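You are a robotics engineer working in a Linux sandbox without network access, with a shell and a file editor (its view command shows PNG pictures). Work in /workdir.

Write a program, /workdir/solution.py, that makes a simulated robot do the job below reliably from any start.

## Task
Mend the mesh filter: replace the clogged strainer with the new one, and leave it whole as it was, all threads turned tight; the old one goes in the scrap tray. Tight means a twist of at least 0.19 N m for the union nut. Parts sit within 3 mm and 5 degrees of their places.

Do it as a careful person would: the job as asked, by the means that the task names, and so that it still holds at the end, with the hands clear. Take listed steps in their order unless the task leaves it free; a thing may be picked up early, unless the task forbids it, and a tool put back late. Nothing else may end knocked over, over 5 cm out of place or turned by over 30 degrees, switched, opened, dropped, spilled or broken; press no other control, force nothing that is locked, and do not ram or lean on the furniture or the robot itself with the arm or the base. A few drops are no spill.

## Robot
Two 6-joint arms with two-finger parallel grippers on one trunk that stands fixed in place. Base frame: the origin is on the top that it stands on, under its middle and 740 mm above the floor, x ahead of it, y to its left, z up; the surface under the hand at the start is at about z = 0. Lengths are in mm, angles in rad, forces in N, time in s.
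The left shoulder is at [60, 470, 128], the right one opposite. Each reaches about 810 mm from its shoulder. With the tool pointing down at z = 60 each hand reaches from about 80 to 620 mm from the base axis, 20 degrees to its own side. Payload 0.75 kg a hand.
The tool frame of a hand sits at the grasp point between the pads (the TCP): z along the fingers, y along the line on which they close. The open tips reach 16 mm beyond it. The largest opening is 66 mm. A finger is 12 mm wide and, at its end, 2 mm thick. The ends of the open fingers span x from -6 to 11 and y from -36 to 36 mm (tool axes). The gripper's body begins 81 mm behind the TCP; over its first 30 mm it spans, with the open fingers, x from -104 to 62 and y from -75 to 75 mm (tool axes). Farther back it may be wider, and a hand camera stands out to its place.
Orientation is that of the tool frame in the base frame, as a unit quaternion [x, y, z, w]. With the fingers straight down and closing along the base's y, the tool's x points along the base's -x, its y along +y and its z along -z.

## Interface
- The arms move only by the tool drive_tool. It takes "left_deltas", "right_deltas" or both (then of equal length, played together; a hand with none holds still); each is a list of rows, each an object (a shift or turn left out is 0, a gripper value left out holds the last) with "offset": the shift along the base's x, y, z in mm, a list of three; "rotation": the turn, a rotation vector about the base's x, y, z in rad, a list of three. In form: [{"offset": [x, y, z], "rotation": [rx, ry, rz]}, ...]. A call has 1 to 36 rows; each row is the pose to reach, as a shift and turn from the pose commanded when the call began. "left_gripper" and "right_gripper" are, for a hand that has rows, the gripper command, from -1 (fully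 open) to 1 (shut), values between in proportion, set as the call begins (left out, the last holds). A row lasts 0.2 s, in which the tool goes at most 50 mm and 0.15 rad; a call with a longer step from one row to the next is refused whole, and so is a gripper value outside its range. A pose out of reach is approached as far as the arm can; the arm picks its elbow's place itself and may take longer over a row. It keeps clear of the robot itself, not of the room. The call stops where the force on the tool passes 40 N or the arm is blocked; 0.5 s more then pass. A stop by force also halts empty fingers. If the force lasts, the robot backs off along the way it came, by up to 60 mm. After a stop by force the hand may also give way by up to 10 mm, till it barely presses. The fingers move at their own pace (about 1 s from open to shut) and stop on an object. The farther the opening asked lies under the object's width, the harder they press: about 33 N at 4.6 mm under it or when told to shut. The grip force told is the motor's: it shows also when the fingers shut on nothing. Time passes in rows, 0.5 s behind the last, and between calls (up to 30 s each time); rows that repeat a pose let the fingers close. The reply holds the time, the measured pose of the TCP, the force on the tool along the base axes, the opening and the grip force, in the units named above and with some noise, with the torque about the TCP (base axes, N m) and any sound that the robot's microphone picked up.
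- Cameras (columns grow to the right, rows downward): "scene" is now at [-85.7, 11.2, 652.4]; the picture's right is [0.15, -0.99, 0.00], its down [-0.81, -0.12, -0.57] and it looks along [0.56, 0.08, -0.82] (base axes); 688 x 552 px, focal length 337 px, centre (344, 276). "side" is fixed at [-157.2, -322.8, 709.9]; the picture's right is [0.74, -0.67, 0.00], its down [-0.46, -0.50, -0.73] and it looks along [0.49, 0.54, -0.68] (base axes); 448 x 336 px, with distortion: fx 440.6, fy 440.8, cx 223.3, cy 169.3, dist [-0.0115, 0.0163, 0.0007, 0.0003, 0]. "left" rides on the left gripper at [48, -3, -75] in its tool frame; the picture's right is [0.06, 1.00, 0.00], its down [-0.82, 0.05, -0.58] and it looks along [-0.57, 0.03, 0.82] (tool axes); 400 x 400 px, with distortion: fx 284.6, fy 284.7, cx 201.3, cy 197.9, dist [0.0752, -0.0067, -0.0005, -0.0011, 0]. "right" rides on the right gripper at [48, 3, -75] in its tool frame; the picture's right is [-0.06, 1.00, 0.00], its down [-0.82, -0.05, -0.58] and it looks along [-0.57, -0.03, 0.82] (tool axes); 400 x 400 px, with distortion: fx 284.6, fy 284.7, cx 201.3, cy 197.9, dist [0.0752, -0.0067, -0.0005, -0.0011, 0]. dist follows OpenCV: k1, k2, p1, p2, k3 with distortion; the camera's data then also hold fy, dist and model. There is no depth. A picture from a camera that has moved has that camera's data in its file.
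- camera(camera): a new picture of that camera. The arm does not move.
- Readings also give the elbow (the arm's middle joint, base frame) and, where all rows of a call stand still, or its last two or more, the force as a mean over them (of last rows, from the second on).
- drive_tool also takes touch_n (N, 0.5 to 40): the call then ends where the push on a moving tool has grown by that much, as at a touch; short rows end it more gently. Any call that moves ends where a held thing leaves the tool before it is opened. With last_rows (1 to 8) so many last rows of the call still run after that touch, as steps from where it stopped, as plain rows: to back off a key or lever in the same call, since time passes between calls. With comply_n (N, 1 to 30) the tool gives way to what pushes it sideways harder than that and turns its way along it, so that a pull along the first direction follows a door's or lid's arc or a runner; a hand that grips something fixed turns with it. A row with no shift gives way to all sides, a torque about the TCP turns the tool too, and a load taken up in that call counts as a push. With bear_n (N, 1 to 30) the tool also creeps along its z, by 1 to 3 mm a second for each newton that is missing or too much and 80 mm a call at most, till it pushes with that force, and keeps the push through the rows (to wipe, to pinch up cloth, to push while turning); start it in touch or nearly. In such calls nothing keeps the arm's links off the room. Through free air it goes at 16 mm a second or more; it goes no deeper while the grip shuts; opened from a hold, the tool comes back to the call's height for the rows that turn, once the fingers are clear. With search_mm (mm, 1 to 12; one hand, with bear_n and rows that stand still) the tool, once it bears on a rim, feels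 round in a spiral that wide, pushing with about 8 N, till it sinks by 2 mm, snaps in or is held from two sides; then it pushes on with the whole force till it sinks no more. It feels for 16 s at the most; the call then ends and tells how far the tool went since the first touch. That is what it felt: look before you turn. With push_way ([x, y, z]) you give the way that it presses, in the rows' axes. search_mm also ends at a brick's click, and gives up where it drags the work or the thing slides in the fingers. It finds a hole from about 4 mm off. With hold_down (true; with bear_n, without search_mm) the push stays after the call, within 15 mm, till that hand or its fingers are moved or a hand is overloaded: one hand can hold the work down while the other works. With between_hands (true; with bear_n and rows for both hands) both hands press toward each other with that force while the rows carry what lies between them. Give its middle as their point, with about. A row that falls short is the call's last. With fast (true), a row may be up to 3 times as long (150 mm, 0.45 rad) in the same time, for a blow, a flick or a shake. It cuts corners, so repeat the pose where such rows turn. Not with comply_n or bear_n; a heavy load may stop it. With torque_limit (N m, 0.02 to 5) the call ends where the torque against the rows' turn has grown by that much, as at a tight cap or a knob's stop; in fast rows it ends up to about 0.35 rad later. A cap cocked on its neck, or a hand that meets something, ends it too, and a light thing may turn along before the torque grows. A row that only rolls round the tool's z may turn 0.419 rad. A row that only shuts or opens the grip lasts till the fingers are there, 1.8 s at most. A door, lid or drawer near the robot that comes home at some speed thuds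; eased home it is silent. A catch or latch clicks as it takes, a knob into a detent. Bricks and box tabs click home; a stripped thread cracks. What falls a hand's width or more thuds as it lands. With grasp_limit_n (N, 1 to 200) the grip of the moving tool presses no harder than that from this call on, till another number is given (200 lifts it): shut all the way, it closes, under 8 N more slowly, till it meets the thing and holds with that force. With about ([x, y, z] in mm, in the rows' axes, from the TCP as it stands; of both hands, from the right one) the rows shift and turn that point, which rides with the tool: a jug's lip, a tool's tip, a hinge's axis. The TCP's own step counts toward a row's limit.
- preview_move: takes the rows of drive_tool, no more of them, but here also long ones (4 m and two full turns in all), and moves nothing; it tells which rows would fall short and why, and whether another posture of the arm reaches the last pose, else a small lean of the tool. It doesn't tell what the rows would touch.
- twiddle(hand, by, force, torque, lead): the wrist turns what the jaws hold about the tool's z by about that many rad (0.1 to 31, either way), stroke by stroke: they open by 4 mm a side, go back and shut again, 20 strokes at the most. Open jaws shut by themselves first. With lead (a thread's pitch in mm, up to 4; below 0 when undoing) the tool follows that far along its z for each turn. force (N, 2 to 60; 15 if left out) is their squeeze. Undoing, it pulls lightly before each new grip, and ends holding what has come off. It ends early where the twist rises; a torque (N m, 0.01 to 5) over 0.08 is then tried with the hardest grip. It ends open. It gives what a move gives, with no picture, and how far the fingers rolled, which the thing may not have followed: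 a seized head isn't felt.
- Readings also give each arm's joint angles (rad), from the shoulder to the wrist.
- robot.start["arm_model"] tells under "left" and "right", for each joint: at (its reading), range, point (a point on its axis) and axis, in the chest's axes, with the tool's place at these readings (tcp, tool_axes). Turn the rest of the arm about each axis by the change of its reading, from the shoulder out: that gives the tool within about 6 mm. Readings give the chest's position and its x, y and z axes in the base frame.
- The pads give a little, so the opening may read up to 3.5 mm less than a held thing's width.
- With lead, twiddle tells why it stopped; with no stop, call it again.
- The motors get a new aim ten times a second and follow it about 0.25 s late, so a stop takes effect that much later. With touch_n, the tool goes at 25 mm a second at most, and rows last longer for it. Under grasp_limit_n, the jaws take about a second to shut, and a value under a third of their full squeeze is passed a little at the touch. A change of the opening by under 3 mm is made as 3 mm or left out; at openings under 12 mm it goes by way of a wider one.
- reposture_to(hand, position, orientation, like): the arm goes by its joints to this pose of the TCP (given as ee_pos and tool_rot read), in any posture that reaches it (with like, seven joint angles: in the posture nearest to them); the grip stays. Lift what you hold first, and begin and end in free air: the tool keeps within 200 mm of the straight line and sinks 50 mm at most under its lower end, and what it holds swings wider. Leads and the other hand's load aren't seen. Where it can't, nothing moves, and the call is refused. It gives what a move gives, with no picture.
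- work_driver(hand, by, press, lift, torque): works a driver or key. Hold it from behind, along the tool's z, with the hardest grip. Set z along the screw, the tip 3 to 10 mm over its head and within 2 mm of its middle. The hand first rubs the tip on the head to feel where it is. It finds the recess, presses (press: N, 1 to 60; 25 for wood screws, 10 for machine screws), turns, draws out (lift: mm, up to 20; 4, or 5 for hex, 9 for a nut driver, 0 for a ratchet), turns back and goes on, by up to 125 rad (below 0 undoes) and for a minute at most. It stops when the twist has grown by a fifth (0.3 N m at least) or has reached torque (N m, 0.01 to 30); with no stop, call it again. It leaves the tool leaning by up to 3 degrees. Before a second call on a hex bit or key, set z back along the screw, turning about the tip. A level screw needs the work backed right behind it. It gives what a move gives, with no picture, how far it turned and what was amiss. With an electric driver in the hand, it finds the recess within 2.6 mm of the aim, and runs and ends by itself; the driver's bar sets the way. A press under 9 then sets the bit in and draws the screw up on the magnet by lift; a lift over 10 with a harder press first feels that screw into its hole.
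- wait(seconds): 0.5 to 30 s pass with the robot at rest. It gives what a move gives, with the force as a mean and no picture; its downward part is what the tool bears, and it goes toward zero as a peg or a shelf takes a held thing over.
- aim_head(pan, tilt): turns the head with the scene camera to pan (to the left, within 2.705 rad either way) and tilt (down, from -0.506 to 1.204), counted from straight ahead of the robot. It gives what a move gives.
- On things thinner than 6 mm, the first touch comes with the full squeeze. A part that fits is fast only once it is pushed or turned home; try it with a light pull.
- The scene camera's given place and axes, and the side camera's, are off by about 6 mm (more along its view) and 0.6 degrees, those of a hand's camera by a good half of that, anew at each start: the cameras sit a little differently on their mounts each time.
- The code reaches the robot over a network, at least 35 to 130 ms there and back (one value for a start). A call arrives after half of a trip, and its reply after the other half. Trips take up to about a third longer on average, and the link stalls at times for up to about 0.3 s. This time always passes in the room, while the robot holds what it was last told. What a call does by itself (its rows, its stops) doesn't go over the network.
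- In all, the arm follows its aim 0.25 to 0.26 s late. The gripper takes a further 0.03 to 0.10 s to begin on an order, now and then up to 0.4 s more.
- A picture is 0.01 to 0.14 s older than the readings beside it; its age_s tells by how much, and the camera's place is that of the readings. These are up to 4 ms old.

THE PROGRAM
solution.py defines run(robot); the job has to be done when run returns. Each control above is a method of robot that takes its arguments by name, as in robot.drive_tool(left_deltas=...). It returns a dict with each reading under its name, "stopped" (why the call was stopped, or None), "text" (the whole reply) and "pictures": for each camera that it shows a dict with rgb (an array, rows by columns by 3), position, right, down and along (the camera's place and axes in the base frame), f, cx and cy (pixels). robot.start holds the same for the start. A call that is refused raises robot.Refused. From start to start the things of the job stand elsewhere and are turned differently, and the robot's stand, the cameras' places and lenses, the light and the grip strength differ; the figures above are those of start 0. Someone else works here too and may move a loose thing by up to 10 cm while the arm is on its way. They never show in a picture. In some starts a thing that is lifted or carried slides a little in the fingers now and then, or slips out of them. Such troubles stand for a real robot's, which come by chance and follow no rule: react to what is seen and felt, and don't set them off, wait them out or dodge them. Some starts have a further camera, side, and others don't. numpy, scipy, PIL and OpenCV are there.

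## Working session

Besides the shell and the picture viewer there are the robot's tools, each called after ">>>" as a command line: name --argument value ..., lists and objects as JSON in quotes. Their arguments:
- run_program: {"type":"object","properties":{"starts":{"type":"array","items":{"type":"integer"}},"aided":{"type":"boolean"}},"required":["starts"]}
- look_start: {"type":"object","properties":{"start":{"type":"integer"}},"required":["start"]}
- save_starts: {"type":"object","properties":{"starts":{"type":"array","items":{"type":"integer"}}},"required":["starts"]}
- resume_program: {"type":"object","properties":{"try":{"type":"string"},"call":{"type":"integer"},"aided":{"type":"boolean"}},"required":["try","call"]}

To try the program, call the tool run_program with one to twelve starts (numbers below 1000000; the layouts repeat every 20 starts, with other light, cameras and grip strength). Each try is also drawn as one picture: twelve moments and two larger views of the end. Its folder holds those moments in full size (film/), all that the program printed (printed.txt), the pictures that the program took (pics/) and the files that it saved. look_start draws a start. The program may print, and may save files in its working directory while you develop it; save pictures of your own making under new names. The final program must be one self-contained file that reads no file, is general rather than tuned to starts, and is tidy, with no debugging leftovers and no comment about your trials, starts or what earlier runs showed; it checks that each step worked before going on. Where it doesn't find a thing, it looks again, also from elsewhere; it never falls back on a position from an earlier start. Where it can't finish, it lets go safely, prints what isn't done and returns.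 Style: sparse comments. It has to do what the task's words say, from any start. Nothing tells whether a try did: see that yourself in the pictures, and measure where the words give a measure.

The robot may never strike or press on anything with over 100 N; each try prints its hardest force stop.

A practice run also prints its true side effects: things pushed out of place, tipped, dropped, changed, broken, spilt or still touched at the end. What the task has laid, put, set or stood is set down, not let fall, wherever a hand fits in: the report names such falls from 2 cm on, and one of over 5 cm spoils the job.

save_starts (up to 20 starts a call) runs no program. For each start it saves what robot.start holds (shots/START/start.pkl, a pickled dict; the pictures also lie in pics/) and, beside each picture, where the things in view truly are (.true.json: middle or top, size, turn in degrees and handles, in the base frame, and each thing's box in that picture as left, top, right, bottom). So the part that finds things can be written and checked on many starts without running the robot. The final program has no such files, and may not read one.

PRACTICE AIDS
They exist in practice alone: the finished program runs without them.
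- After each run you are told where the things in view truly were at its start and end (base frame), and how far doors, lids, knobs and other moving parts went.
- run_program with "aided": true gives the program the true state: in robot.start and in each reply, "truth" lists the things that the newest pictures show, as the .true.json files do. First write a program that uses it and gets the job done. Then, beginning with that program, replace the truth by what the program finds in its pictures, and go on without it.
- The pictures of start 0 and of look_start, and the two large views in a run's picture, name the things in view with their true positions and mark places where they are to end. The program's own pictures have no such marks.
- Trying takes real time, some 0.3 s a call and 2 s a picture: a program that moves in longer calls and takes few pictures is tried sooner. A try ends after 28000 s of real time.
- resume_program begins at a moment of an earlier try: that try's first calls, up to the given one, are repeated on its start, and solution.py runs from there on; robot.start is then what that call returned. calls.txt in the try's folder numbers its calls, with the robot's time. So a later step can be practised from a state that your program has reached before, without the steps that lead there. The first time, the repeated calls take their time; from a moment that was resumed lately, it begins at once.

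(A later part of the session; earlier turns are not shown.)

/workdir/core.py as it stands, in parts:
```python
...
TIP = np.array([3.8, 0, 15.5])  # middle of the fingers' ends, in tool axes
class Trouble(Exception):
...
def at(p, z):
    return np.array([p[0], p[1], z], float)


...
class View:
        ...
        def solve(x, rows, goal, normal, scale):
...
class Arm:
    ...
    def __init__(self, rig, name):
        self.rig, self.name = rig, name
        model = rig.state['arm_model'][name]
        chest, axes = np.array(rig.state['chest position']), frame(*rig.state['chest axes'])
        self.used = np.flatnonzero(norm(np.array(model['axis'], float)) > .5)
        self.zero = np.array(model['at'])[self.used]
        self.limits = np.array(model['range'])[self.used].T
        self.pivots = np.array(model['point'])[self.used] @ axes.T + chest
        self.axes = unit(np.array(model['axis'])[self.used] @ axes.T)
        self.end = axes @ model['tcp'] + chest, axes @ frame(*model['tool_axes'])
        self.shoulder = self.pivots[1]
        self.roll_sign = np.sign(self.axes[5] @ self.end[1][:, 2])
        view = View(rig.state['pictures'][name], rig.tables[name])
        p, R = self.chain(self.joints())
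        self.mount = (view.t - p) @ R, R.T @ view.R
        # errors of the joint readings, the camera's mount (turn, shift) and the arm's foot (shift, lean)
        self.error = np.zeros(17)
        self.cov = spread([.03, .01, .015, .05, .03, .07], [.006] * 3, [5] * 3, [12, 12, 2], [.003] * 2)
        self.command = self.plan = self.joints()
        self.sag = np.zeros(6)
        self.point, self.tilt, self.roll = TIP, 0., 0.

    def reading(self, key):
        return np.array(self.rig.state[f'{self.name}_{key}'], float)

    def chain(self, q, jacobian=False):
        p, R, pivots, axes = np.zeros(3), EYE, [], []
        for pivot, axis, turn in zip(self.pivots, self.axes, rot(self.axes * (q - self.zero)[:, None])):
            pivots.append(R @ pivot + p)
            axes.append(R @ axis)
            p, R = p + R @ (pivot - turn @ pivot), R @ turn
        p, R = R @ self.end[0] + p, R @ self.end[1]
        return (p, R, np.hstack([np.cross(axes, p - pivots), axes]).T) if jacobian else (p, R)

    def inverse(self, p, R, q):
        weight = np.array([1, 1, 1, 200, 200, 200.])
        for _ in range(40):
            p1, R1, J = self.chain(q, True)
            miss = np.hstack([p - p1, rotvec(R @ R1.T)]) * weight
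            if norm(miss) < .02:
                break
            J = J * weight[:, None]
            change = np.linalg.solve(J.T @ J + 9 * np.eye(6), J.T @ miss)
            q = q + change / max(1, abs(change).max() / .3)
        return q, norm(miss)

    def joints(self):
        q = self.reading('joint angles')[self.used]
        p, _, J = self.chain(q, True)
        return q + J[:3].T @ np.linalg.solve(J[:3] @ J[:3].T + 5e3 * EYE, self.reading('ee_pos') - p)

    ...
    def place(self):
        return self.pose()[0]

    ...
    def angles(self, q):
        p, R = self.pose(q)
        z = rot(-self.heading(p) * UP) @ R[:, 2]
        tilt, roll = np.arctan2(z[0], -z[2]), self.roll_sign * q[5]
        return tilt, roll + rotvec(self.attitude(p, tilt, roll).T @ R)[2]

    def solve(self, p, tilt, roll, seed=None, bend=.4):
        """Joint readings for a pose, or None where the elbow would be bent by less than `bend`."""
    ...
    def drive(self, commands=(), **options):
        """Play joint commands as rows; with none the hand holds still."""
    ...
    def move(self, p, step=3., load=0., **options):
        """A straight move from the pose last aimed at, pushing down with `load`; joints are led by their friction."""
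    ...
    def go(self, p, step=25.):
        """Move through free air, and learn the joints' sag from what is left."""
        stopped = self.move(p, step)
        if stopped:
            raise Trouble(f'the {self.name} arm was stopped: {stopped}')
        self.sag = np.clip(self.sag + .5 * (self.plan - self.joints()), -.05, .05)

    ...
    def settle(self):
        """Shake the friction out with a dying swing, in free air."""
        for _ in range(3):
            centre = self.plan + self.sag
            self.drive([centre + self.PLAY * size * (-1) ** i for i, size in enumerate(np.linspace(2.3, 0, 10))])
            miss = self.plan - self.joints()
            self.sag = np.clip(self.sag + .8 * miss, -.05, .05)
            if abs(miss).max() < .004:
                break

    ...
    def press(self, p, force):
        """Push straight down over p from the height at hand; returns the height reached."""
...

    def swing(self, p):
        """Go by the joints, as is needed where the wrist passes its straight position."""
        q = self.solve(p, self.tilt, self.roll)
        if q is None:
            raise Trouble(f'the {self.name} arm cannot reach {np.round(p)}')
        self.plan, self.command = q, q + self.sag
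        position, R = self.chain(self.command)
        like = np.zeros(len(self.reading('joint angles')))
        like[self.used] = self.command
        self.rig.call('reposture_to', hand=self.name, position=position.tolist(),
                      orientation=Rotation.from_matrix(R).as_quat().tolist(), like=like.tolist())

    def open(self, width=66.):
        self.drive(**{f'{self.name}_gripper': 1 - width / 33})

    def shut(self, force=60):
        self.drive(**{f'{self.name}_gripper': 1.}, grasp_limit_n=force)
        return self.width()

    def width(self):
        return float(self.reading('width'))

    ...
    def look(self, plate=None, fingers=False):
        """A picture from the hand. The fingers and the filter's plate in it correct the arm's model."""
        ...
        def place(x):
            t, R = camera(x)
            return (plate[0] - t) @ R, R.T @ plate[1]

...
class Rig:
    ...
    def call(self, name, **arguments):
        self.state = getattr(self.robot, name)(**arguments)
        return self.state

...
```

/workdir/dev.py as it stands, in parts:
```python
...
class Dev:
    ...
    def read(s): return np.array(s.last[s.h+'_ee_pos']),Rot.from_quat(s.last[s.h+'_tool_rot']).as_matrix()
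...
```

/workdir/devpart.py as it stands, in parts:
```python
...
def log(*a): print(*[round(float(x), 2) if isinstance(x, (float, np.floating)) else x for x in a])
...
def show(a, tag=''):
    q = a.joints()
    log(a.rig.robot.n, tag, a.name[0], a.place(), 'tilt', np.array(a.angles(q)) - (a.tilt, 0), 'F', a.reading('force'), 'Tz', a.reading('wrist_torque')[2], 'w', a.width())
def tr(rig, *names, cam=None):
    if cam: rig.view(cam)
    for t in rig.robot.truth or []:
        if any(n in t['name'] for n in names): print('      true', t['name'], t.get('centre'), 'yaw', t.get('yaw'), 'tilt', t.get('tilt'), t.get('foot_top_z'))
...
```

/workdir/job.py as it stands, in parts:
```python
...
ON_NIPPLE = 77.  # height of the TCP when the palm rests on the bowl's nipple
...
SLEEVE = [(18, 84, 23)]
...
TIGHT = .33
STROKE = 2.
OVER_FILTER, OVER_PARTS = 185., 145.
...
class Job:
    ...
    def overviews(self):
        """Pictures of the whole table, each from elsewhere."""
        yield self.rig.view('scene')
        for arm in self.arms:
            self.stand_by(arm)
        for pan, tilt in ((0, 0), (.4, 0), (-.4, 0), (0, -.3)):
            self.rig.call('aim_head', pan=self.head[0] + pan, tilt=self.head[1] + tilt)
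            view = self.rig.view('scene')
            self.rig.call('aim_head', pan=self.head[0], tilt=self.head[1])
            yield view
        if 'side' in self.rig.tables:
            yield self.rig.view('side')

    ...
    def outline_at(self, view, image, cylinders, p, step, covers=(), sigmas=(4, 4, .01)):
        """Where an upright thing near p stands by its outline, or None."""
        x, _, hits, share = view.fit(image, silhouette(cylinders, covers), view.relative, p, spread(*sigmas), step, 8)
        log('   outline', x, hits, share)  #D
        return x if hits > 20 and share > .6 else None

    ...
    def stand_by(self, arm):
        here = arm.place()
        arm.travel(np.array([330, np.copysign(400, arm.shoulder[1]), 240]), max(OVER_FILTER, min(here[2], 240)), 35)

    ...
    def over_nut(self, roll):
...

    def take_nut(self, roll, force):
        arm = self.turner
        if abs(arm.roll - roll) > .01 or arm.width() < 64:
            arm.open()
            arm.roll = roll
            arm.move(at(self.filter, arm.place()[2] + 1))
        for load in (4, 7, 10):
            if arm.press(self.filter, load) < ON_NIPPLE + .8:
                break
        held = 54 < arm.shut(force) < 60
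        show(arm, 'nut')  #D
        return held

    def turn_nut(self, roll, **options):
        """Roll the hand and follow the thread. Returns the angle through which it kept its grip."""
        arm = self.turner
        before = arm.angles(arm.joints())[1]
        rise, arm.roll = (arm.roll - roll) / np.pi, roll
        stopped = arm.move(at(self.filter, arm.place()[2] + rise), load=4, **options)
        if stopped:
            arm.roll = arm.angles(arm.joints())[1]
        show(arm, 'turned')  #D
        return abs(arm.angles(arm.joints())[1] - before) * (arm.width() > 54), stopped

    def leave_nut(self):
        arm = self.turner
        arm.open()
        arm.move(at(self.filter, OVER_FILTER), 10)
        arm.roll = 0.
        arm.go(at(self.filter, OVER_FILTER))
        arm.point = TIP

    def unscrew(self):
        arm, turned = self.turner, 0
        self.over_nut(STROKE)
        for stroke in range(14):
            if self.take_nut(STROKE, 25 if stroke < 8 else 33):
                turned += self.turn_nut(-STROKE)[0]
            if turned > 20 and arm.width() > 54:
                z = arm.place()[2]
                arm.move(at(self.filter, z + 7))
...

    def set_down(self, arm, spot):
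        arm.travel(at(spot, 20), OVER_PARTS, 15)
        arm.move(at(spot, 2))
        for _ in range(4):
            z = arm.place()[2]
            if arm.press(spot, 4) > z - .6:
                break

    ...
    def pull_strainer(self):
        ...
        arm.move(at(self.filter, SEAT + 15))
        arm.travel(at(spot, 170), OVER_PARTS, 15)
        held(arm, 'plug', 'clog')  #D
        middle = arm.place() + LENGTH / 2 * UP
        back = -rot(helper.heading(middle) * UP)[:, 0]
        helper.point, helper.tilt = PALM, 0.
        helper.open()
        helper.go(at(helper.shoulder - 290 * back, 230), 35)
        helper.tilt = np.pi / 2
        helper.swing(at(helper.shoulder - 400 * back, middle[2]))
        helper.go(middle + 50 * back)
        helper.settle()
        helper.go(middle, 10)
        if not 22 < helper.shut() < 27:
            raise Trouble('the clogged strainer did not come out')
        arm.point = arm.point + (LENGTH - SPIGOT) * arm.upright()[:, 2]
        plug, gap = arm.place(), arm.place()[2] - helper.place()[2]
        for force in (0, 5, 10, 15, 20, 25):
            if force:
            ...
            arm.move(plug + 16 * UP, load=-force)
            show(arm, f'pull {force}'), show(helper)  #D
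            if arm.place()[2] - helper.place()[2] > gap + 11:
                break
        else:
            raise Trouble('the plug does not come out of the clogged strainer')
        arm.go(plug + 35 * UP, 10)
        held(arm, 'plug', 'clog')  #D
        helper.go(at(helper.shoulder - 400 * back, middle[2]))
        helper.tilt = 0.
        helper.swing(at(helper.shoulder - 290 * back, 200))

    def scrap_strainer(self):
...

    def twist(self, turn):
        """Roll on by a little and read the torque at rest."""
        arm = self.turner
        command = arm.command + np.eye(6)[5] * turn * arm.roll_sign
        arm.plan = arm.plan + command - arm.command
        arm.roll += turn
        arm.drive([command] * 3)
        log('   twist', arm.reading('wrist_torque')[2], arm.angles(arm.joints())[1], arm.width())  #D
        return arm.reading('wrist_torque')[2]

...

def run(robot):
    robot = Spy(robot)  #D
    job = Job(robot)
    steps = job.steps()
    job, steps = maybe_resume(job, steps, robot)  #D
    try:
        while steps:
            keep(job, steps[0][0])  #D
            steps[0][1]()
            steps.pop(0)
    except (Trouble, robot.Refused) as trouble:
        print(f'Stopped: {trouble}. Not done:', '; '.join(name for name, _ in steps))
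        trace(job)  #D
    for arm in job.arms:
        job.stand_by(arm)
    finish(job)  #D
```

```bash
cd /workdir && cat devpart.py build.py; ls runs; ls runs/020_start0 runs/020_start10; nproc
```

```text
import pickle, traceback, time, os
np.set_printoptions(precision=2, suppress=True, linewidth=200)
LOG = []
RESUME = None
def log(*a): print(*[round(float(x), 2) if isinstance(x, (float, np.floating)) else x for x in a])
class Spy:
    def __init__(s, robot): s.r = robot; s.start = robot.start; s.Refused = robot.Refused; s.n = 0; s.truth = robot.start.get('truth'); s.t0 = time.time()
    def __getattr__(s, k):
        f = getattr(s.r, k)
        def g(**kw):
            o = f(**kw); s.n += 1
            if 'truth' in o: s.truth = o['truth']
            t = [l for l in o['text'].split('\n') if not l.startswith(('left_', 'right_', 'time', 'chest', 'head', 'force stops so', 'stops so far')) and 'joints allow' not in l]
            if k != 'camera' and t: print('   #', s.n, k, *t)
            return o
        return g
def show(a, tag=''):
    q = a.joints()
    log(a.rig.robot.n, tag, a.name[0], a.place(), 'tilt', np.array(a.angles(q)) - (a.tilt, 0), 'F', a.reading('force'), 'Tz', a.reading('wrist_torque')[2], 'w', a.width())
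def tr(rig, *names, cam=None):
    if cam: rig.view(cam)
    for t in rig.robot.truth or []:
        if any(n in t['name'] for n in names): print('      true', t['name'], t.get('centre'), 'yaw', t.get('yaw'), 'tilt', t.get('tilt'), t.get('foot_top_z'))
def held(a, *names):
    v = a.look(); show(a, 'held'); tr(a.rig, *names)
    VIEWS.append((a.rig.robot.n, names, a.name, v.rgb.astype(np.float16), v.t, v.R, v.masked, a.pose(), a.point, a.tilt, a.upright(), a.rig.robot.truth))
VIEWS = []
def keep(job, tag):
    r = job.rig.robot; print('=====', tag, 'call', r.n, 'time', job.rig.state['time'], 'real %.0f' % (time.time() - r.t0))
    d = {k: (('arm', v.name) if isinstance(v, Arm) else [a.name for a in v] if k == 'arms' else v) for k, v in vars(job).items() if k != 'rig'}
    arms = {a.name: {k: v for k, v in vars(a).items() if k != 'rig'} for a in job.arms}
    pickle.dump(dict(job=d, arms=arms, tables=job.rig.tables, n=r.n, tag=tag, start={k: v for k, v in r.start.items()}), open(f'state_{r.n}.pkl', 'wb'))
def maybe_resume(job, steps, robot):
    if not RESUME: return job, steps
    d = pickle.load(open(RESUME, 'rb')); robot.n = d['n']; rig = job.rig; rig.tables = d['tables']
    for n, v in d['arms'].items(): vars(getattr(rig, n)).update(v)
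    for k, v in d['job'].items():
        setattr(job, k, [getattr(rig, n) for n in v] if k == 'arms' else getattr(rig, v[1]) if isinstance(v, tuple) and isinstance(v[0], str) else v)
    rig.call('wait', seconds=.5)
    return job, steps[[s[0] for s in steps].index(d['tag']):]
def trace(job): print(traceback.format_exc()[-900:]); [show(a, 'end') for a in job.arms]; tr(job.rig, '', cam='scene')
def finish(job):
    pickle.dump(LOG, open('log.pkl', 'wb')); pickle.dump(VIEWS, open('views.pkl', 'wb'))
    print('===== end call', job.rig.robot.n, 'real %.0f' % (time.time() - job.rig.robot.t0))
"""python3 build.py dev [state.pkl] | final"""
import sys,re
src=open('/workdir/core.py').read()+open('/workdir/job.py').read()
if sys.argv[1]=='final':
    out=''.join(l for l in src.splitlines(True) if not l.rstrip().endswith('#D'))
else:
    dev=open('/workdir/devpart.py').read()
    if len(sys.argv)>2:
        dev=dev.replace('RESUME = None',f'RESUME = {sys.argv[2]!r}')
        src=src.replace("    robot = Spy(robot)  #D\n","    robot = Spy(robot); robot.start = pickle.load(open(RESUME, 'rb'))['start']\n")
    out=src+'\n\n'+dev
    open('/workdir/lib.py','w').write(out)
open('/workdir/solution.py','w').write(out)
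compile(out,'solution.py','exec')
002_start3
003_start3
004_start3
005_start3
006_start3
007_start3
008_start3
009_start3
010_start3
011_start10
011_start12
011_start2
012_start10
013_start10
014_start10
015_start10
016_start10
017_start10
018_start10
019_start10
020_start0
020_start10
runs/020_start0:
calls.txt
film
film.png
log.pkl
pics
printed.txt
solution.py
state_0.pkl
state_26.pkl
state_76.pkl
state_99.pkl
views.pkl

runs/020_start10:
calls.txt
film
film.png
log.pkl
pics
printed.txt
solution.py
state_0.pkl
state_101.pkl
state_133.pkl
state_144.pkl
state_181.pkl
state_218.pkl
state_26.pkl
state_73.pkl
views.pkl
2
```

```bash
cd /workdir && cut -c1-220 runs/020_start10/printed.txt | head -330
```

```text
===== find the parts call 0 time 0.0 real 0
search filter (array([332.44, -48.1 ,   0.  ]), array([[ 1., -0.,  0.],
       [ 0.,  1.,  0.],
       [ 0.,  0.,  1.]]))
search tray [376.95 181.25   0.  ]
   strainer [ 410.44 -280.1     0.  ] 1.0
search new strainer [ 410.44 -280.1     0.  ]
   fingers 57 0.79
   plate 109 0.96 [ 5.05  2.7  -3.57]
   fingers 46 0.64
   plate 82 0.87 [-1.59 -1.14  0.75]
   fingers 61 0.85
   plate 129 0.95 [ 0.17 -0.09  0.72]
   plate 82 0.96 [-0.   -0.18  0.06]
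   plate 97 0.93 [ 0.08 -0.1  -0.24]
   fingers 72 0.97
   plate 94 0.95 [0.08 7.16 2.17]
   fingers 71 0.96
   plate 74 0.87 [-0.32  0.37  0.9 ]
   fingers 72 0.97
   plate 80 0.94 [ 0.26 -0.69 -1.17]
   plate 109 0.96 [-0.35  0.48  0.3 ]
   plate 88 0.93 [ 0.26 -0.09 -0.26]
===== undo the union nut call 26 time 57.0 real 44
   plate 56 0.95 [ 0.29 -0.04  0.05]
36 press 4 r [332.4  -48.45  83.21] tilt [-0.  2.] F [-0.1  0.3  2.3] Tz -0.03 w 65.9
37 press 7 r [331.4  -49.42  77.97] tilt [-0.01  2.  ] F [1.  2.7 4.5] Tz 0.02 w 65.9
38 press 10 r [331.52 -48.23  77.32] tilt [0.   2.01] F [ 0.5  0.7 15.1] Tz 0.01 w 65.9
39 nut r [332.54 -47.46  77.26] tilt [0.01 2.01] F [ 1.2  1.5 13. ] Tz 0.0 w 56.3
40 turned r [333.9  -47.93  78.84] tilt [-0.01 -1.99] F [ 1.7  2.6 -3.4] Tz -0.09 w 56.0
43 press 4 r [331.21 -48.04  77.53] tilt [0. 2.] F [0.2 0.9 5.7] Tz 0.0 w 65.9
44 nut r [333.04 -48.03  77.53] tilt [0.01 2.  ] F [0.5 0.3 6.7] Tz 0.0 w 56.6
45 turned r [333.6  -47.65  78.33] tilt [-0.02 -1.99] F [ 0.8  3.  -1. ] Tz -0.06 w 56.3
48 press 4 r [332.75 -48.63  78.44] tilt [0.   2.01] F [0.6 0.9 5.3] Tz 0.01 w 65.9
49 press 7 r [331.51 -47.75  77.05] tilt [0.   2.01] F [0.2 0.  8.1] Tz -0.04 w 65.9
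50 nut r [332.54 -47.25  77.26] tilt [0.01 2.  ] F [-1.3  0.3  8.4] Tz -0.02 w 56.6
51 turned r [334.8  -48.05  78.26] tilt [-0.01 -1.99] F [-2.1 -1.9 -5.6] Tz -0.09 w 56.6
54 press 4 r [331.12 -48.32  77.33] tilt [0.   2.01] F [-0.3 -0.2  4.5] Tz -0.02 w 65.9
55 nut r [332.64 -47.36  77.36] tilt [0.01 2.  ] F [1.7 4.2 8.5] Tz 0.0 w 57.0
56 turned r [334.71 -47.94  78.64] tilt [-0.01 -1.99] F [ 0.9  1.9 -4.4] Tz -0.09 w 56.6
59 press 4 r [332.42 -48.15  78.14] tilt [0.01 2.01] F [1.7 2.3 5.3] Tz 0.05 w 65.9
60 press 7 r [331.85 -47.64  77.05] tilt [0.01 2.01] F [ 2.8  6.6 12.1] Tz -0.02 w 65.9
61 nut r [332.65 -47.44  77.14] tilt [0.01 2.  ] F [0.8 0.9 8.4] Tz 0.01 w 57.3
62 turned r [333.3  -49.41  81.56] tilt [-0.01 -1.99] F [-4.5 -6.4 -1. ] Tz -0.01 w 57.3
65 press 4 r [333.22 -49.05  79.12] tilt [0.   2.01] F [1.2 1.7 4.2] Tz 0.02 w 65.9
66 press 7 r [331.91 -48.04  77.22] tilt [0.   2.01] F [ 2.2  4.  10.8] Tz -0.03 w 65.9
67 nut r [332.44 -47.54  77.23] tilt [0.01 2.01] F [1.5 2.5 9.4] Tz -0.02 w 57.0
68 turned r [333.69 -49.94  81.34] tilt [-0.02 -1.99] F [ -5.6 -10.4   0.4] Tz -0.04 w 57.0
69 lift True r [332.84 -49.74  88.2 ] tilt [-0.03 -2.  ] F [-0.2  0.2 -6.6] Tz 0.05 w 57.0
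===== set the bowl aside call 73 time 193.7 real 340
   strainer [ 410.44 -280.1     0.  ] 1.0
search new strainer [ 410.44 -280.1     0.  ]
search free spot [ 242.44 -168.1     0.  ]
   plate 48 0.98 [-0.07  0.31  0.09]
      rehearse [ 0.44 -1.33 -0.09]
      rehearse [-0.09 -0.63 -2.49]
      rehearse [-1.02  0.16  1.31]
      rehearse [0.13 0.37 0.81]
90 pinch r [332.23 -48.87 142.73] tilt [ 0.01 -0.  ] F [0.4 1.9 2.1] Tz 0.03 w 12.5
93 held r [332.42 -48.73 144.81] tilt [-0.01  0.  ] F [ -8.2 -13.   -9. ] Tz 0.04 w 12.5
      true filter bowl [330.0, -49.0, 198.0] yaw -75.0 tilt 2 [144.0, 252.0]
97 press 4 r [ 240.18 -168.85    1.22] tilt [-0.   -0.01] F [ 0.7 -0.1  6.4] Tz 0.07 w 12.5
98 press 4 r [ 240.43 -168.11    1.03] tilt [ 0. -0.] F [0.5 2.2 8.8] Tz 0.01 w 12.5
99 held r [ 240.43 -168.11    1.03] tilt [ 0. -0.] F [0.5 2.2 8.8] Tz 0.01 w 12.5
      true filter bowl [239.0, -169.0, 54.0] yaw -73.0 tilt 2 [-1.0, 108.0]
===== take out the clogged strainer call 101 time 233.0 real 415
search free spot [202.44 -48.1    0.  ]
   plate 42 0.95 [-0.13  0.18  0.05]
      rehearse [-0.36 -1.02 -2.96]
      rehearse [ 0.36 -0.28  0.05]
115 pinch r [332.09 -47.81 117.04] tilt [ 0.01 -0.  ] F [-0.7  0.3  5.8] Tz -0.01 w 12.5
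119 held r [202.8  -45.78 174.11] tilt [0.01 0.  ] F [ 5.3 10.9  3.9] Tz -0.01 w 12.5
      true swirl plug [199.0, -48.0, 240.0] yaw -76.0 tilt 1 [227.0, 253.0]
      true clogged strainer [200.0, -47.0, 204.0] yaw -76.0 tilt 2 [173.0, 236.0]
129 pull 0 r [202.03 -48.7  244.54] tilt [-0.  0.] F [-2.5 -8.9 -5.9] Tz 0.01 w 12.5
129  l [202.05 -48.48 207.05] tilt [0.01 0.  ] F [-0.7  2.9  1.4] Tz 0.04 w 24.6
131 held r [202.04 -49.22 264.8 ] tilt [-0.  0.] F [ -3.  -10.1  -6.4] Tz -0.01 w 12.5
      true swirl plug [198.0, -51.0, 277.0] yaw -76.0 tilt 0 [265.0, 290.0]
      true clogged strainer [199.0, -51.0, 209.0] yaw -76.0 tilt 1 [177.0, 240.0]
===== lay the clogged strainer in the tray call 133 time 287.6 real 470
search tray [376.88 181.12   0.  ]
floor 0.81
140 press 4 l [377.21 180.86  18.23] tilt [-0.  0.] F [-1.1  0.7  6.2] Tz -0.03 w 24.3
===== fit the new strainer and the plug call 144 time 304.8 real 489
   strainer [ 410.44 -280.1     0.  ] 1.0
search new strainer [ 410.44 -280.1     0.  ]
   strainer [ 406.34 -279.9     0.  ] 0.83
   outline [ 406.96 -280.05   -0.  ] 75 0.86
151 held r [ 405.33 -280.45   85.04] tilt [-0.01 -0.  ] F [-1.2 -0.6 -2.8] Tz 0.0 w 12.5
      true new strainer [405.0, -282.0, 31.0] yaw 105.0 tilt 0 [0.0, 62.0]
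      true swirl plug [403.0, -283.0, 98.0] yaw -119.0 tilt 0 [85.0, 111.0]
      rehearse [-0.8  -0.56 -1.4 ]
      rehearse [0.28 0.14 0.58]
156 feel [0. 0. 0.] r [ 406.6  -280.18   59.61] tilt [0.01 0.  ] F [1.5 0.8 7.4] Tz -0.03 w 12.5
157 press 7 r [ 405.54 -280.67   57.71] tilt [0. 0.] F [2.4 0.6 7.7] Tz 0.04 w 12.5
158 press 12 r [ 404.71 -281.25   54.77] tilt [-0.  0.] F [ 4.8  1.9 13.9] Tz -0.05 w 12.5
159 press 18 r [ 404.48 -281.11   53.98] tilt [-0.01  0.  ] F [ 5.4  3.4 23.5] Tz 0.02 w 12.5
160 press 23 r [ 404.69 -281.     53.81] tilt [-0.  0.] F [ 5.1  1.7 29.9] Tz 0.01 w 12.5
161 press 0 r [ 405.92 -280.2    53.79] tilt [0. 0.] F [-1.  -1.6  5.3] Tz 0.01 w 12.5
167 held r [331.71 -49.95  80.28] tilt [-0.01  0.  ] F [ 0.6  1.  -2.3] Tz 0.05 w 12.5
      true new strainer [329.0, -51.0, 111.0] yaw 133.0 tilt 1 [80.0, 142.0]
      true swirl plug [329.0, -52.0, 147.0] yaw -90.0 tilt 1 [134.0, 160.0]
      rehearse [-1.26 -1.52 -3.17]
      rehearse [ 1.09 -0.67 -0.37]
      rehearse [-0.05 -0.48  0.31]
174 feel [0. 0. 0.] r [331.92 -48.92  52.23] tilt [ 0. -0.] F [0.8 2.1 3.6] Tz 0.0 w 12.5
175 press 4 r [331.77 -49.46  50.1 ] tilt [-0. -0.] F [1.  0.9 6.7] Tz -0.02 w 12.5
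176 press 10 r [331.67 -49.03  50.06] tilt [0. 0.] F [ 5.5  6.7 16.2] Tz 0.0 w 12.5
177 press 16 r [331.59 -49.04  50.06] tilt [0. 0.] F [ 3.7  6.1 21.6] Tz 0.07 w 12.5
178 press 0 r [331.82 -48.94  50.06] tilt [0.01 0.  ] F [-3.3 -6.   0.2] Tz -0.01 w 12.5
      true new strainer [330.0, -50.0, 81.0] yaw 134.0 tilt 0 [50.0, 112.0]
      true swirl plug [329.0, -51.0, 117.0] yaw -90.0 tilt 0 [104.0, 129.0]
===== put the bowl back call 181 time 355.2 real 550
   bowl [ 239.44 -164.1     0.  ] 1.0 0.81
search bowl [ 239.44 -164.1     0.  ]
   bowl [ 242.65 -164.27    0.  ] 1.0 0.97
   outline [ 241.61 -165.5     0.  ] 51 0.67
      rehearse [-1.13 -0.45  0.25]
      rehearse [ 0.4   0.15 -0.05]
194 pinch r [ 241.15 -165.34   94.07] tilt [0. 0.] F [0.8 2.  6.8] Tz 0.0 w 12.5
198 held r [330.79 -47.63 138.04] tilt [-0.01  0.01] F [ -7.8 -11.9  -8.6] Tz 0.04 w 12.5
      true filter bowl [328.0, -49.0, 192.0] yaw -75.0 tilt 0 [139.0, 245.0]
      rehearse [-2.34 -1.76  3.62]
      rehearse [ 0.09 -0.66 -0.1 ]
      rehearse [-1.15 -1.27  2.95]
      rehearse [-0.2   0.63  3.27]
      rehearse [ 0.04 -0.52 -1.45]
      rehearse [-1.11  0.54 -0.04]
212 feel [0. 0. 0.] r [331.76 -48.37  55.56] tilt [-0.  0.] F [3.4 4.7 2.8] Tz 0.01 w 12.5
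213 press 4 r [331.16 -49.59  51.43] tilt [-0.01  0.  ] F [1.9 3.  4.1] Tz 0.04 w 12.5
214 press 8 r [331.9  -48.15  49.47] tilt [0. 0.] F [ 5.9  7.1 15.7] Tz -0.04 w 12.5
215 press 0 r [332.97 -46.75  49.37] tilt [0.01 0.  ] F [ 3.3  7.5 10.4] Tz -0.05 w 12.5
      true filter bowl [330.0, -50.0, 103.0] yaw -74.0 tilt 0 [50.0, 156.0]
      true light guard sleeve [330.0, -50.0, 105.0] yaw -179.0 tilt 0 [72.0, 138.0]
      true union nut [330.0, -50.0, 63.0] yaw -161.0 tilt 0 [54.0, 72.0]
===== tighten the union nut call 218 time 405.6 real 658
   plate 36 0.8 [-0.45 -0.14 -0.37]
   twist 0.05 -2.11 65.9
   twist 0.01 -2.05 65.9
   twist 0.05 -2.01 65.9
231 press 4 r [331.56 -50.07  79.46] tilt [ 0. -2.] F [0.2 0.5 3.3] Tz 0.04 w 65.9
232 press 7 r [332.85 -51.    77.47] tilt [ 0. -2.] F [ 0.3 -0.7  8.3] Tz 0.04 w 65.9
233 nut r [332.3  -48.27  77.62] tilt [ 0.01 -2.  ] F [1.1 3.8 8.9] Tz -0.03 w 56.6
234 turned r [333.16 -48.71  77.83] tilt [0.04 1.99] F [-1.5 -3.4 -3.5] Tz 0.06 w 56.6
237 press 4 r [332.65 -51.57  81.96] tilt [-0.   -2.01] F [-0.9 -1.8  0.9] Tz -0.02 w 65.9
238 press 7 r [332.44 -51.48  77.62] tilt [-0.01 -2.01] F [1.4 1.2 7. ] Tz -0.04 w 65.9
239 nut r [331.99 -47.38  77.7 ] tilt [ 0.01 -2.  ] F [3.6 5.4 6. ] Tz 0.01 w 56.6
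240 turned r [333.44 -49.04  77.83] tilt [0.04 1.99] F [-3.1 -5.9 -3.5] Tz 0.07 w 56.6
243 press 4 r [332.44 -51.38  81.25] tilt [-0. -2.] F [-5.4 -8.2  0.1] Tz -0.02 w 65.9
244 press 7 r [332.66 -50.89  77.34] tilt [-0. -2.] F [-2. -4.  6.] Tz 0.0 w 65.9
245 nut r [331.27 -47.39  78.  ] tilt [ 0.01 -1.99] F [2.  3.3 6.5] Tz -0.01 w 56.6
246 turned r [333.34 -49.23  77.6 ] tilt [0.03 1.98] F [ 0.  -0.7 -2.6] Tz 0.13 w 56.6
249 press 4 r [331.62 -51.48  79.85] tilt [-0.01 -2.  ] F [-3.1 -7.3  0.7] Tz -0.01 w 65.9
250 press 7 r [333.05 -50.5   77.34] tilt [-0. -2.] F [ 1.8  2.2 11.5] Tz 0.02 w 65.9
251 nut r [332.77 -47.72  77.61] tilt [ 0.01 -2.  ] F [3.  5.1 7.3] Tz 0.02 w 56.6
252 turned r [333.06 -48.43  78.05] tilt [0.04 1.99] F [-1.9 -2.4 -5. ] Tz 0.08 w 56.6
255 press 4 r [331.62 -51.48  80.23] tilt [-0. -2.] F [-6.  -9.3 -0.5] Tz 0.02 w 65.9
256 press 7 r [333.26 -50.89  77.25] tilt [-0. -2.] F [ 2.8  3.6 10.8] Tz 0.02 w 65.9
257 nut r [331.89 -47.58  77.89] tilt [ 0.01 -2.  ] F [1.9 3.7 7.4] Tz -0.06 w 56.6
   # 258 drive_tool stopped in row 19 (right hand): the torque grew by the amount asked; the commanded pose is now the measured one
258 turned r [333.43 -47.01  77.8 ] tilt [0.03 0.01] F [-2.7 -4.5 -3.1] Tz -0.07 w 56.3
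261 press 4 r [333.45 -48.21  77.32] tilt [ 0.   -0.02] F [ 0.9  0.1 10.3] Tz -0.05 w 65.9
262 nut r [332.84 -47.7   77.34] tilt [ 0.   -0.02] F [ 0.6  1.  12.1] Tz 0.0 w 56.3
   twist 0.1 0.03 56.3
   twist 0.09 0.07 56.3
   twist 0.13 0.12 56.3
   twist 0.13 0.17 56.3
   twist 0.11 0.22 56.3
   twist 0.13 0.27 56.3
   twist 0.11 0.32 56.3
   twist 0.16 0.37 56.3
   twist 0.18 0.41 56.3
   twist 0.22 0.46 56.3
   twist 0.21 0.51 56.3
   twist 0.2 0.56 56.3
   twist 0.17 0.61 56.3
   twist 0.13 0.67 56.3
279 press 4 r [336.95 -47.28  77.2 ] tilt [ 0.05 -2.01] F [ 7.3  8.  13.3] Tz -0.03 w 65.9
280 nut r [337.05 -48.57  77.48] tilt [ 0.05 -2.01] F [ 2.1  1.3 11.2] Tz -0.07 w 56.3
   # 281 drive_tool stopped in row 7 (right hand): the torque grew by the amount asked; the commanded pose is now the measured one
281 turned r [335.88 -50.47  77.47] tilt [ 0.02 -1.41] F [-3.1 -3.5 -3.2] Tz -0.15 w 56.3
284 press 4 r [332.81 -45.81  77.59] tilt [ 0.03 -0.02] F [ 4.5  6.7 10.3] Tz -0.02 w 65.9
285 nut r [334.1  -46.71  77.48] tilt [ 0.03 -0.02] F [0.6 3.1 8.2] Tz -0.04 w 57.0
   twist 0.4 -0.02 57.0
   twist 0.45 0.02 57.0
turned 18.55
   plate 64 0.94 [-0.01  0.03 -0.31]
   outline [332.49 -48.06  48.34] 57 0.69
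      true filter bowl [330.0, -51.0, 103.0] yaw -97.0 tilt 0 [50.0, 156.0]
      true light guard sleeve [330.0, -50.0, 99.0] yaw -143.0 tilt 0 [66.0, 132.0]
      true union nut [330.0, -50.0, 57.0] yaw -167.0 tilt 0 [48.0, 66.0]
===== end call 294 real 1073
```

View /workdir/runs/020_start10/film.png

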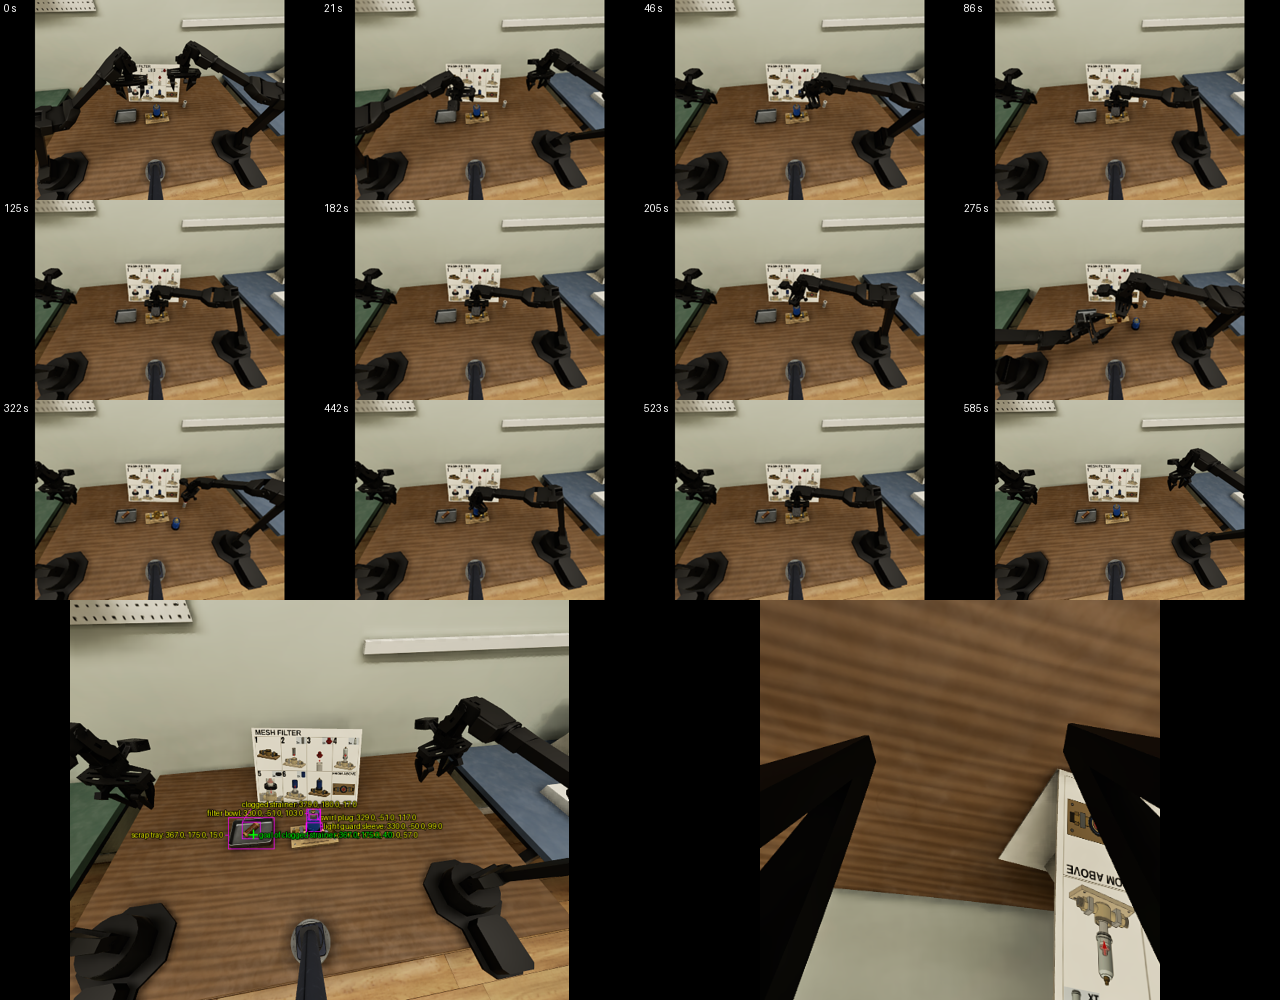

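```bash
cd /workdir && cp core.py core_v2.py && cp job.py job_v2.py && python3 - <<'EOF'
import re
c=open('core.py').read()
c=c.replace("""        self.sag = np.zeros(6)
        self.point,""","""        self.sag = np.zeros(6)
        self.adrift = True  # the pose that the robot takes as commanded may differ from `command`
        self.point,""")
c=c.replace("""            self.plan = self.joints()
            self.command = self.plan + self.sag
        return state['stopped']
""","""            self.command = self.plan = self.joints()
            self.adrift = True
        return state['stopped']

    def reposture(self, command):
        position, R = self.chain(command)
        like = np.zeros(len(self.reading('joint angles')))
        like[self.used] = command
        try:
            self.rig.call('reposture_to', hand=self.name, position=position.tolist(),
                          orientation=Rotation.from_matrix(R).as_quat().tolist(), like=like.tolist())
        except self.rig.robot.Refused as refusal:
            log('   refused', refusal)  #D
            return False
        self.command, self.adrift = command, False
        return True

    def spin(self, roll, step=.4, rest=0, **options):
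        \"\"\"Roll the hand and leave the other joints as they are told.\"\"\"
        turn = np.eye(6)[5] * self.roll_sign * (roll - self.roll)
        shares = np.linspace(0, 1, int(abs(turn[5]) / step) + 2)[1:].tolist() + [1] * rest
        self.plan, self.roll = self.plan + turn, roll
        stopped = self.drive([self.command + share * turn for share in shares], **options)
        if stopped:
            self.roll = self.angles(self.plan)[1]
        return stopped
""")
c=c.replace("""        \"\"\"Shake the friction out with a dying swing, in free air.\"\"\"
""","""        \"\"\"Shake the friction out with a dying swing, in free air.\"\"\"
        if self.adrift:
            self.reposture(self.command)
""")
a=c.index("    def swing(self, p):"); b=c.index("    def open(self")
c=c[:a]+'''    def swing(self, places, tilt):
        """Go to one of the places by the joints, as is needed where the wrist passes its straight position."""
        for p in places:
            q = self.solve(p, tilt, self.roll)
            if q is not None and self.reposture(q + self.sag):
                self.plan, self.tilt = q, tilt
                return
        raise Trouble(f'the {self.name} wrist cannot swing over')

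'''+c[b:]
open('core.py','w').write(c)

j=open('job.py').read()
j=j.replace("""        for arm in self.arms:
            self.stand_by(arm)
        self.plate =""","""        for arm in self.arms:
            self.stand_by(arm)
            arm.reposture(arm.command)
        self.plate =""")
a=j.index("    def take_nut("); b=j.index("    def set_down(")
j=j[:a]+'''    def take_nut(self, roll, force):
        arm = self.turner
        if arm.width() < 64:
            arm.open()
        if abs(arm.roll - roll) > .01:
            arm.spin(roll)
        for load in (7, 7, 10):
            if arm.place()[2] > ON_NIPPLE + 1 or arm.adrift and load == 7:
                arm.press(self.filter, load)
        held = 54 < arm.shut(force) < 60
        show(arm, 'nut')  #D
        return held

    def turn_nut(self, roll, step, **options):
        """Returns the angle through which the hand rolled and kept its grip, and why it stopped early."""
        arm = self.turner
        before = arm.angles(arm.joints())[1]
        stopped = arm.spin(roll, step, **options)
        show(arm, 'turned')  #D
        return abs(arm.angles(arm.joints())[1] - before) * (arm.width() > 54), stopped

    def leave_nut(self):
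        arm = self.turner
        arm.open()
        arm.move(at(self.filter, OVER_FILTER), 10)
        arm.spin(0.)
        arm.point = TIP

    def unscrew(self, due=20.):
        arm, turned = self.turner, 0
        self.over_nut(STROKE)
        for stroke in range(14):
            if self.take_nut(STROKE, 25 if stroke < 8 else 33):
                turned += self.turn_nut(-STROKE, .3 if stroke else .15)[0]
            if turned > due and arm.width() > 54:
                z = arm.place()[2]
                arm.plan = arm.joints()
                arm.move(at(self.filter, z + 7))
                free = arm.place()[2] > z + 4 and arm.width() > 54
                show(arm, f'lift {free}')  #D
                arm.move(at(self.filter, z))
                if free:
                    return self.leave_nut()
        raise Trouble('the union nut does not come free')

'''+j[b:]
j=j.replace("""        helper.tilt = np.pi / 2
        helper.swing(at(helper.shoulder - 400 * back, middle[2]))
""","""        helper.swing([at(helper.shoulder - r * back, middle[2]) for r in (400, 370, 340)], np.pi / 2)
""")
j=j.replace("""        helper.go(at(helper.shoulder - 400 * back, middle[2]))
        helper.tilt = 0.
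        helper.swing(at(helper.shoulder - 290 * back, 200))
""","""        self.stand_by(arm)
        helper.swing([at(helper.shoulder - r * back, z) for z in (200, 240) for r in (340, 290, 380)], 0.)
""")
a=j.index("    def twist(self"); b=j.index("def run(robot)")
j=j[:a]+'''    def twist(self):
        """Roll on by a little and read the torque at rest."""
        arm = self.turner
        arm.spin(arm.roll + .05, rest=2)
        log('   twist', arm.reading('wrist_torque')[2], arm.angles(arm.joints())[1], arm.width())  #D
        return arm.reading('wrist_torque')[2]

    def tighten(self, friction):
        """Twist on in small steps while the nut resists; true once it holds the torque wanted."""
        twists = [self.twist() - friction]
        for _ in range(12):
            twists.append(self.twist() - friction)
            if not .12 < np.mean(twists[-2:]) < TIGHT:
                break
        return np.mean(twists[-2:]) >= TIGHT

    def screw(self):
        arm, turned = self.turner, 0
        self.over_nut(-STROKE - .2)
        friction = np.clip(np.mean([self.twist() for _ in range(4)]), .02, .12)
        for _ in range(12):
            if not self.take_nut(-STROKE, 16 if turned < 22 else 27):
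                continue
            angle, stopped = self.turn_nut(STROKE, .3 if turned < 11 else .12, torque_limit=.25)
            turned += angle
            if stopped and self.take_nut(0., 27) and self.tighten(friction):
                log('turned', turned)  #D
                self.leave_nut()
                view = arm.look(self.plate)
                p = self.outline_at(view, view.blue, SLEEVE, at(self.filter, 48), .8, sigmas=(1, 1, 3))
                tr(self.rig, 'bowl', 'nut', 'sleeve')  #D
                return
        raise Trouble('the union nut does not come tight')


'''+j[b:]
open('job.py','w').write(j)
EOF
python3 build.py dev
```

```text
(no output)
```

```bash
cd /workdir && python3 - <<'EOF'
j=open('job.py').read()
j=j.replace("helper.swing([at(helper.shoulder - r * back, middle[2]) for r in (400, 370, 340)], np.pi / 2)","helper.swing([middle + gap * back for gap in (140, 170, 200)], np.pi / 2)")
open('job.py','w').write(j)
EOF
python3 build.py dev && python3 -c "
import json
L=json.load(open('layouts.json'))
print(type(L))
for k in (L if isinstance(L,list) else L.items()): print(str(k)[:300])
"
```

```text
<class 'dict'>
('0', {'F': [330.0, 0.0], 'N': [319.0, -149.0], 'T': [289.0, 256.0], 'Tyaw': -100.0, 'L': [535.0, 89.0], 'Lyaw': -89.0})
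('1', {'F': [280.0, -100.0], 'N': [191.0, -180.0], 'T': [256.0, 201.0], 'Tyaw': -101.0, 'L': [446.0, -183.0], 'Lyaw': -91.0})
('2', {'F': [330.0, 0.0], 'N': [261.0, -160.0], 'T': [361.0, 263.0], 'Tyaw': -64.0, 'L': [605.0, -9.0], 'Lyaw': -96.0})
('3', {'F': [280.0, -150.0], 'N': [392.0, -83.0], 'T': [158.0, 96.0], 'Tyaw': -107.0, 'L': [559.0, -234.0], 'Lyaw': -101.0})
('4', {'F': [330.0, 0.0], 'N': [411.0, -201.0], 'T': [266.0, 202.0], 'Tyaw': -110.0, 'L': [557.0, 110.0], 'Lyaw': -76.0})
('5', {'F': [230.0, -100.0], 'N': [62.0, -125.0], 'T': [104.0, 156.0], 'Tyaw': -58.0, 'L': [403.0, -31.0], 'Lyaw': -88.0})
('6', {'F': [330.0, -50.0], 'N': [177.0, -134.0], 'T': [252.0, 170.0], 'Tyaw': -95.0, 'L': [540.0, 84.0], 'Lyaw': -87.0})
('7', {'F': [230.0, 0.0], 'N': [245.0, -249.0], 'T': [120.0, 250.0], 'Tyaw': -61.0, 'L': [442.0, -103.0], 'Lyaw': -77.0})
('8', {'F': [280.0, -150.0], 'N': [261.0, -362.0], 'T': [202.0, 108.0], 'Tyaw': -87.0, 'L': [0, 0], 'Lyaw': None})
('9', {'F': [280.0, -150.0], 'N': [388.0, -136.0], 'T': [198.0, 124.0], 'Tyaw': -96.0, 'L': [563.0, -136.0], 'Lyaw': -89.0})
('10', {'F': [330.0, -50.0], 'N': [405.0, -282.0], 'T': [367.0, 175.0], 'Tyaw': -93.0, 'L': [584.0, -58.0], 'Lyaw': -100.0})
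('11', {'F': [330.0, 50.0], 'N': [418.0, -204.0], 'T': [208.0, 317.0], 'Tyaw': -123.0, 'L': [562.0, 61.0], 'Lyaw': -88.0})
('12', {'F': [180.0, 0.0], 'N': [312.0, 17.0], 'T': [274.0, 278.0], 'Tyaw': -86.0, 'L': [495.0, 77.0], 'Lyaw': -88.0})
('13', {'F': [230.0, -100.0], 'N': [267.0, -240.0], 'T': [270.0, 171.0], 'Tyaw': -94.0, 'L': [484.0, -211.0], 'Lyaw': -75.0})
('14', {'F': [230.0, -50.0], 'N': [243.0, -260.0], 'T': [100.0, 184.0], 'Tyaw': -57.0, 'L': [486.0, -47.0], 'Lyaw': -107.0})
('15', {'F': [230.0, -100.0], 'N': [268.0, -228.0], 'T': [181.0, 114.0], 'Tyaw': -123.0, 'L': [483.0, -40.0], 'Lyaw': -97.0})
('16', {'F': [330.0, -100.0], 'N': [324.0, -217.0], 'T': [187.0, 87.0], 'Tyaw': -56.0, 'L': [573.0, -162.0], 'Lyaw': -88.0})
('17', {'F': [180.0, -100.0], 'N': [246.0, -28.0], 'T': [148.0, 149.0], 'Tyaw': -81.0, 'L': [480.0, -120.0], 'Lyaw': -90.0})
('18', {'F': [330.0, 50.0], 'N': [314.0, -85.0], 'T': [403.0, 301.0], 'Tyaw': -91.0, 'L': [562.0, -46.0], 'Lyaw': -100.0})
('19', {'F': [280.0, -100.0], 'N': [251.0, -251.0], 'T': [274.0, 147.0], 'Tyaw': -94.0, 'L': [463.0, -78.0], 'Lyaw': -86.0})
```

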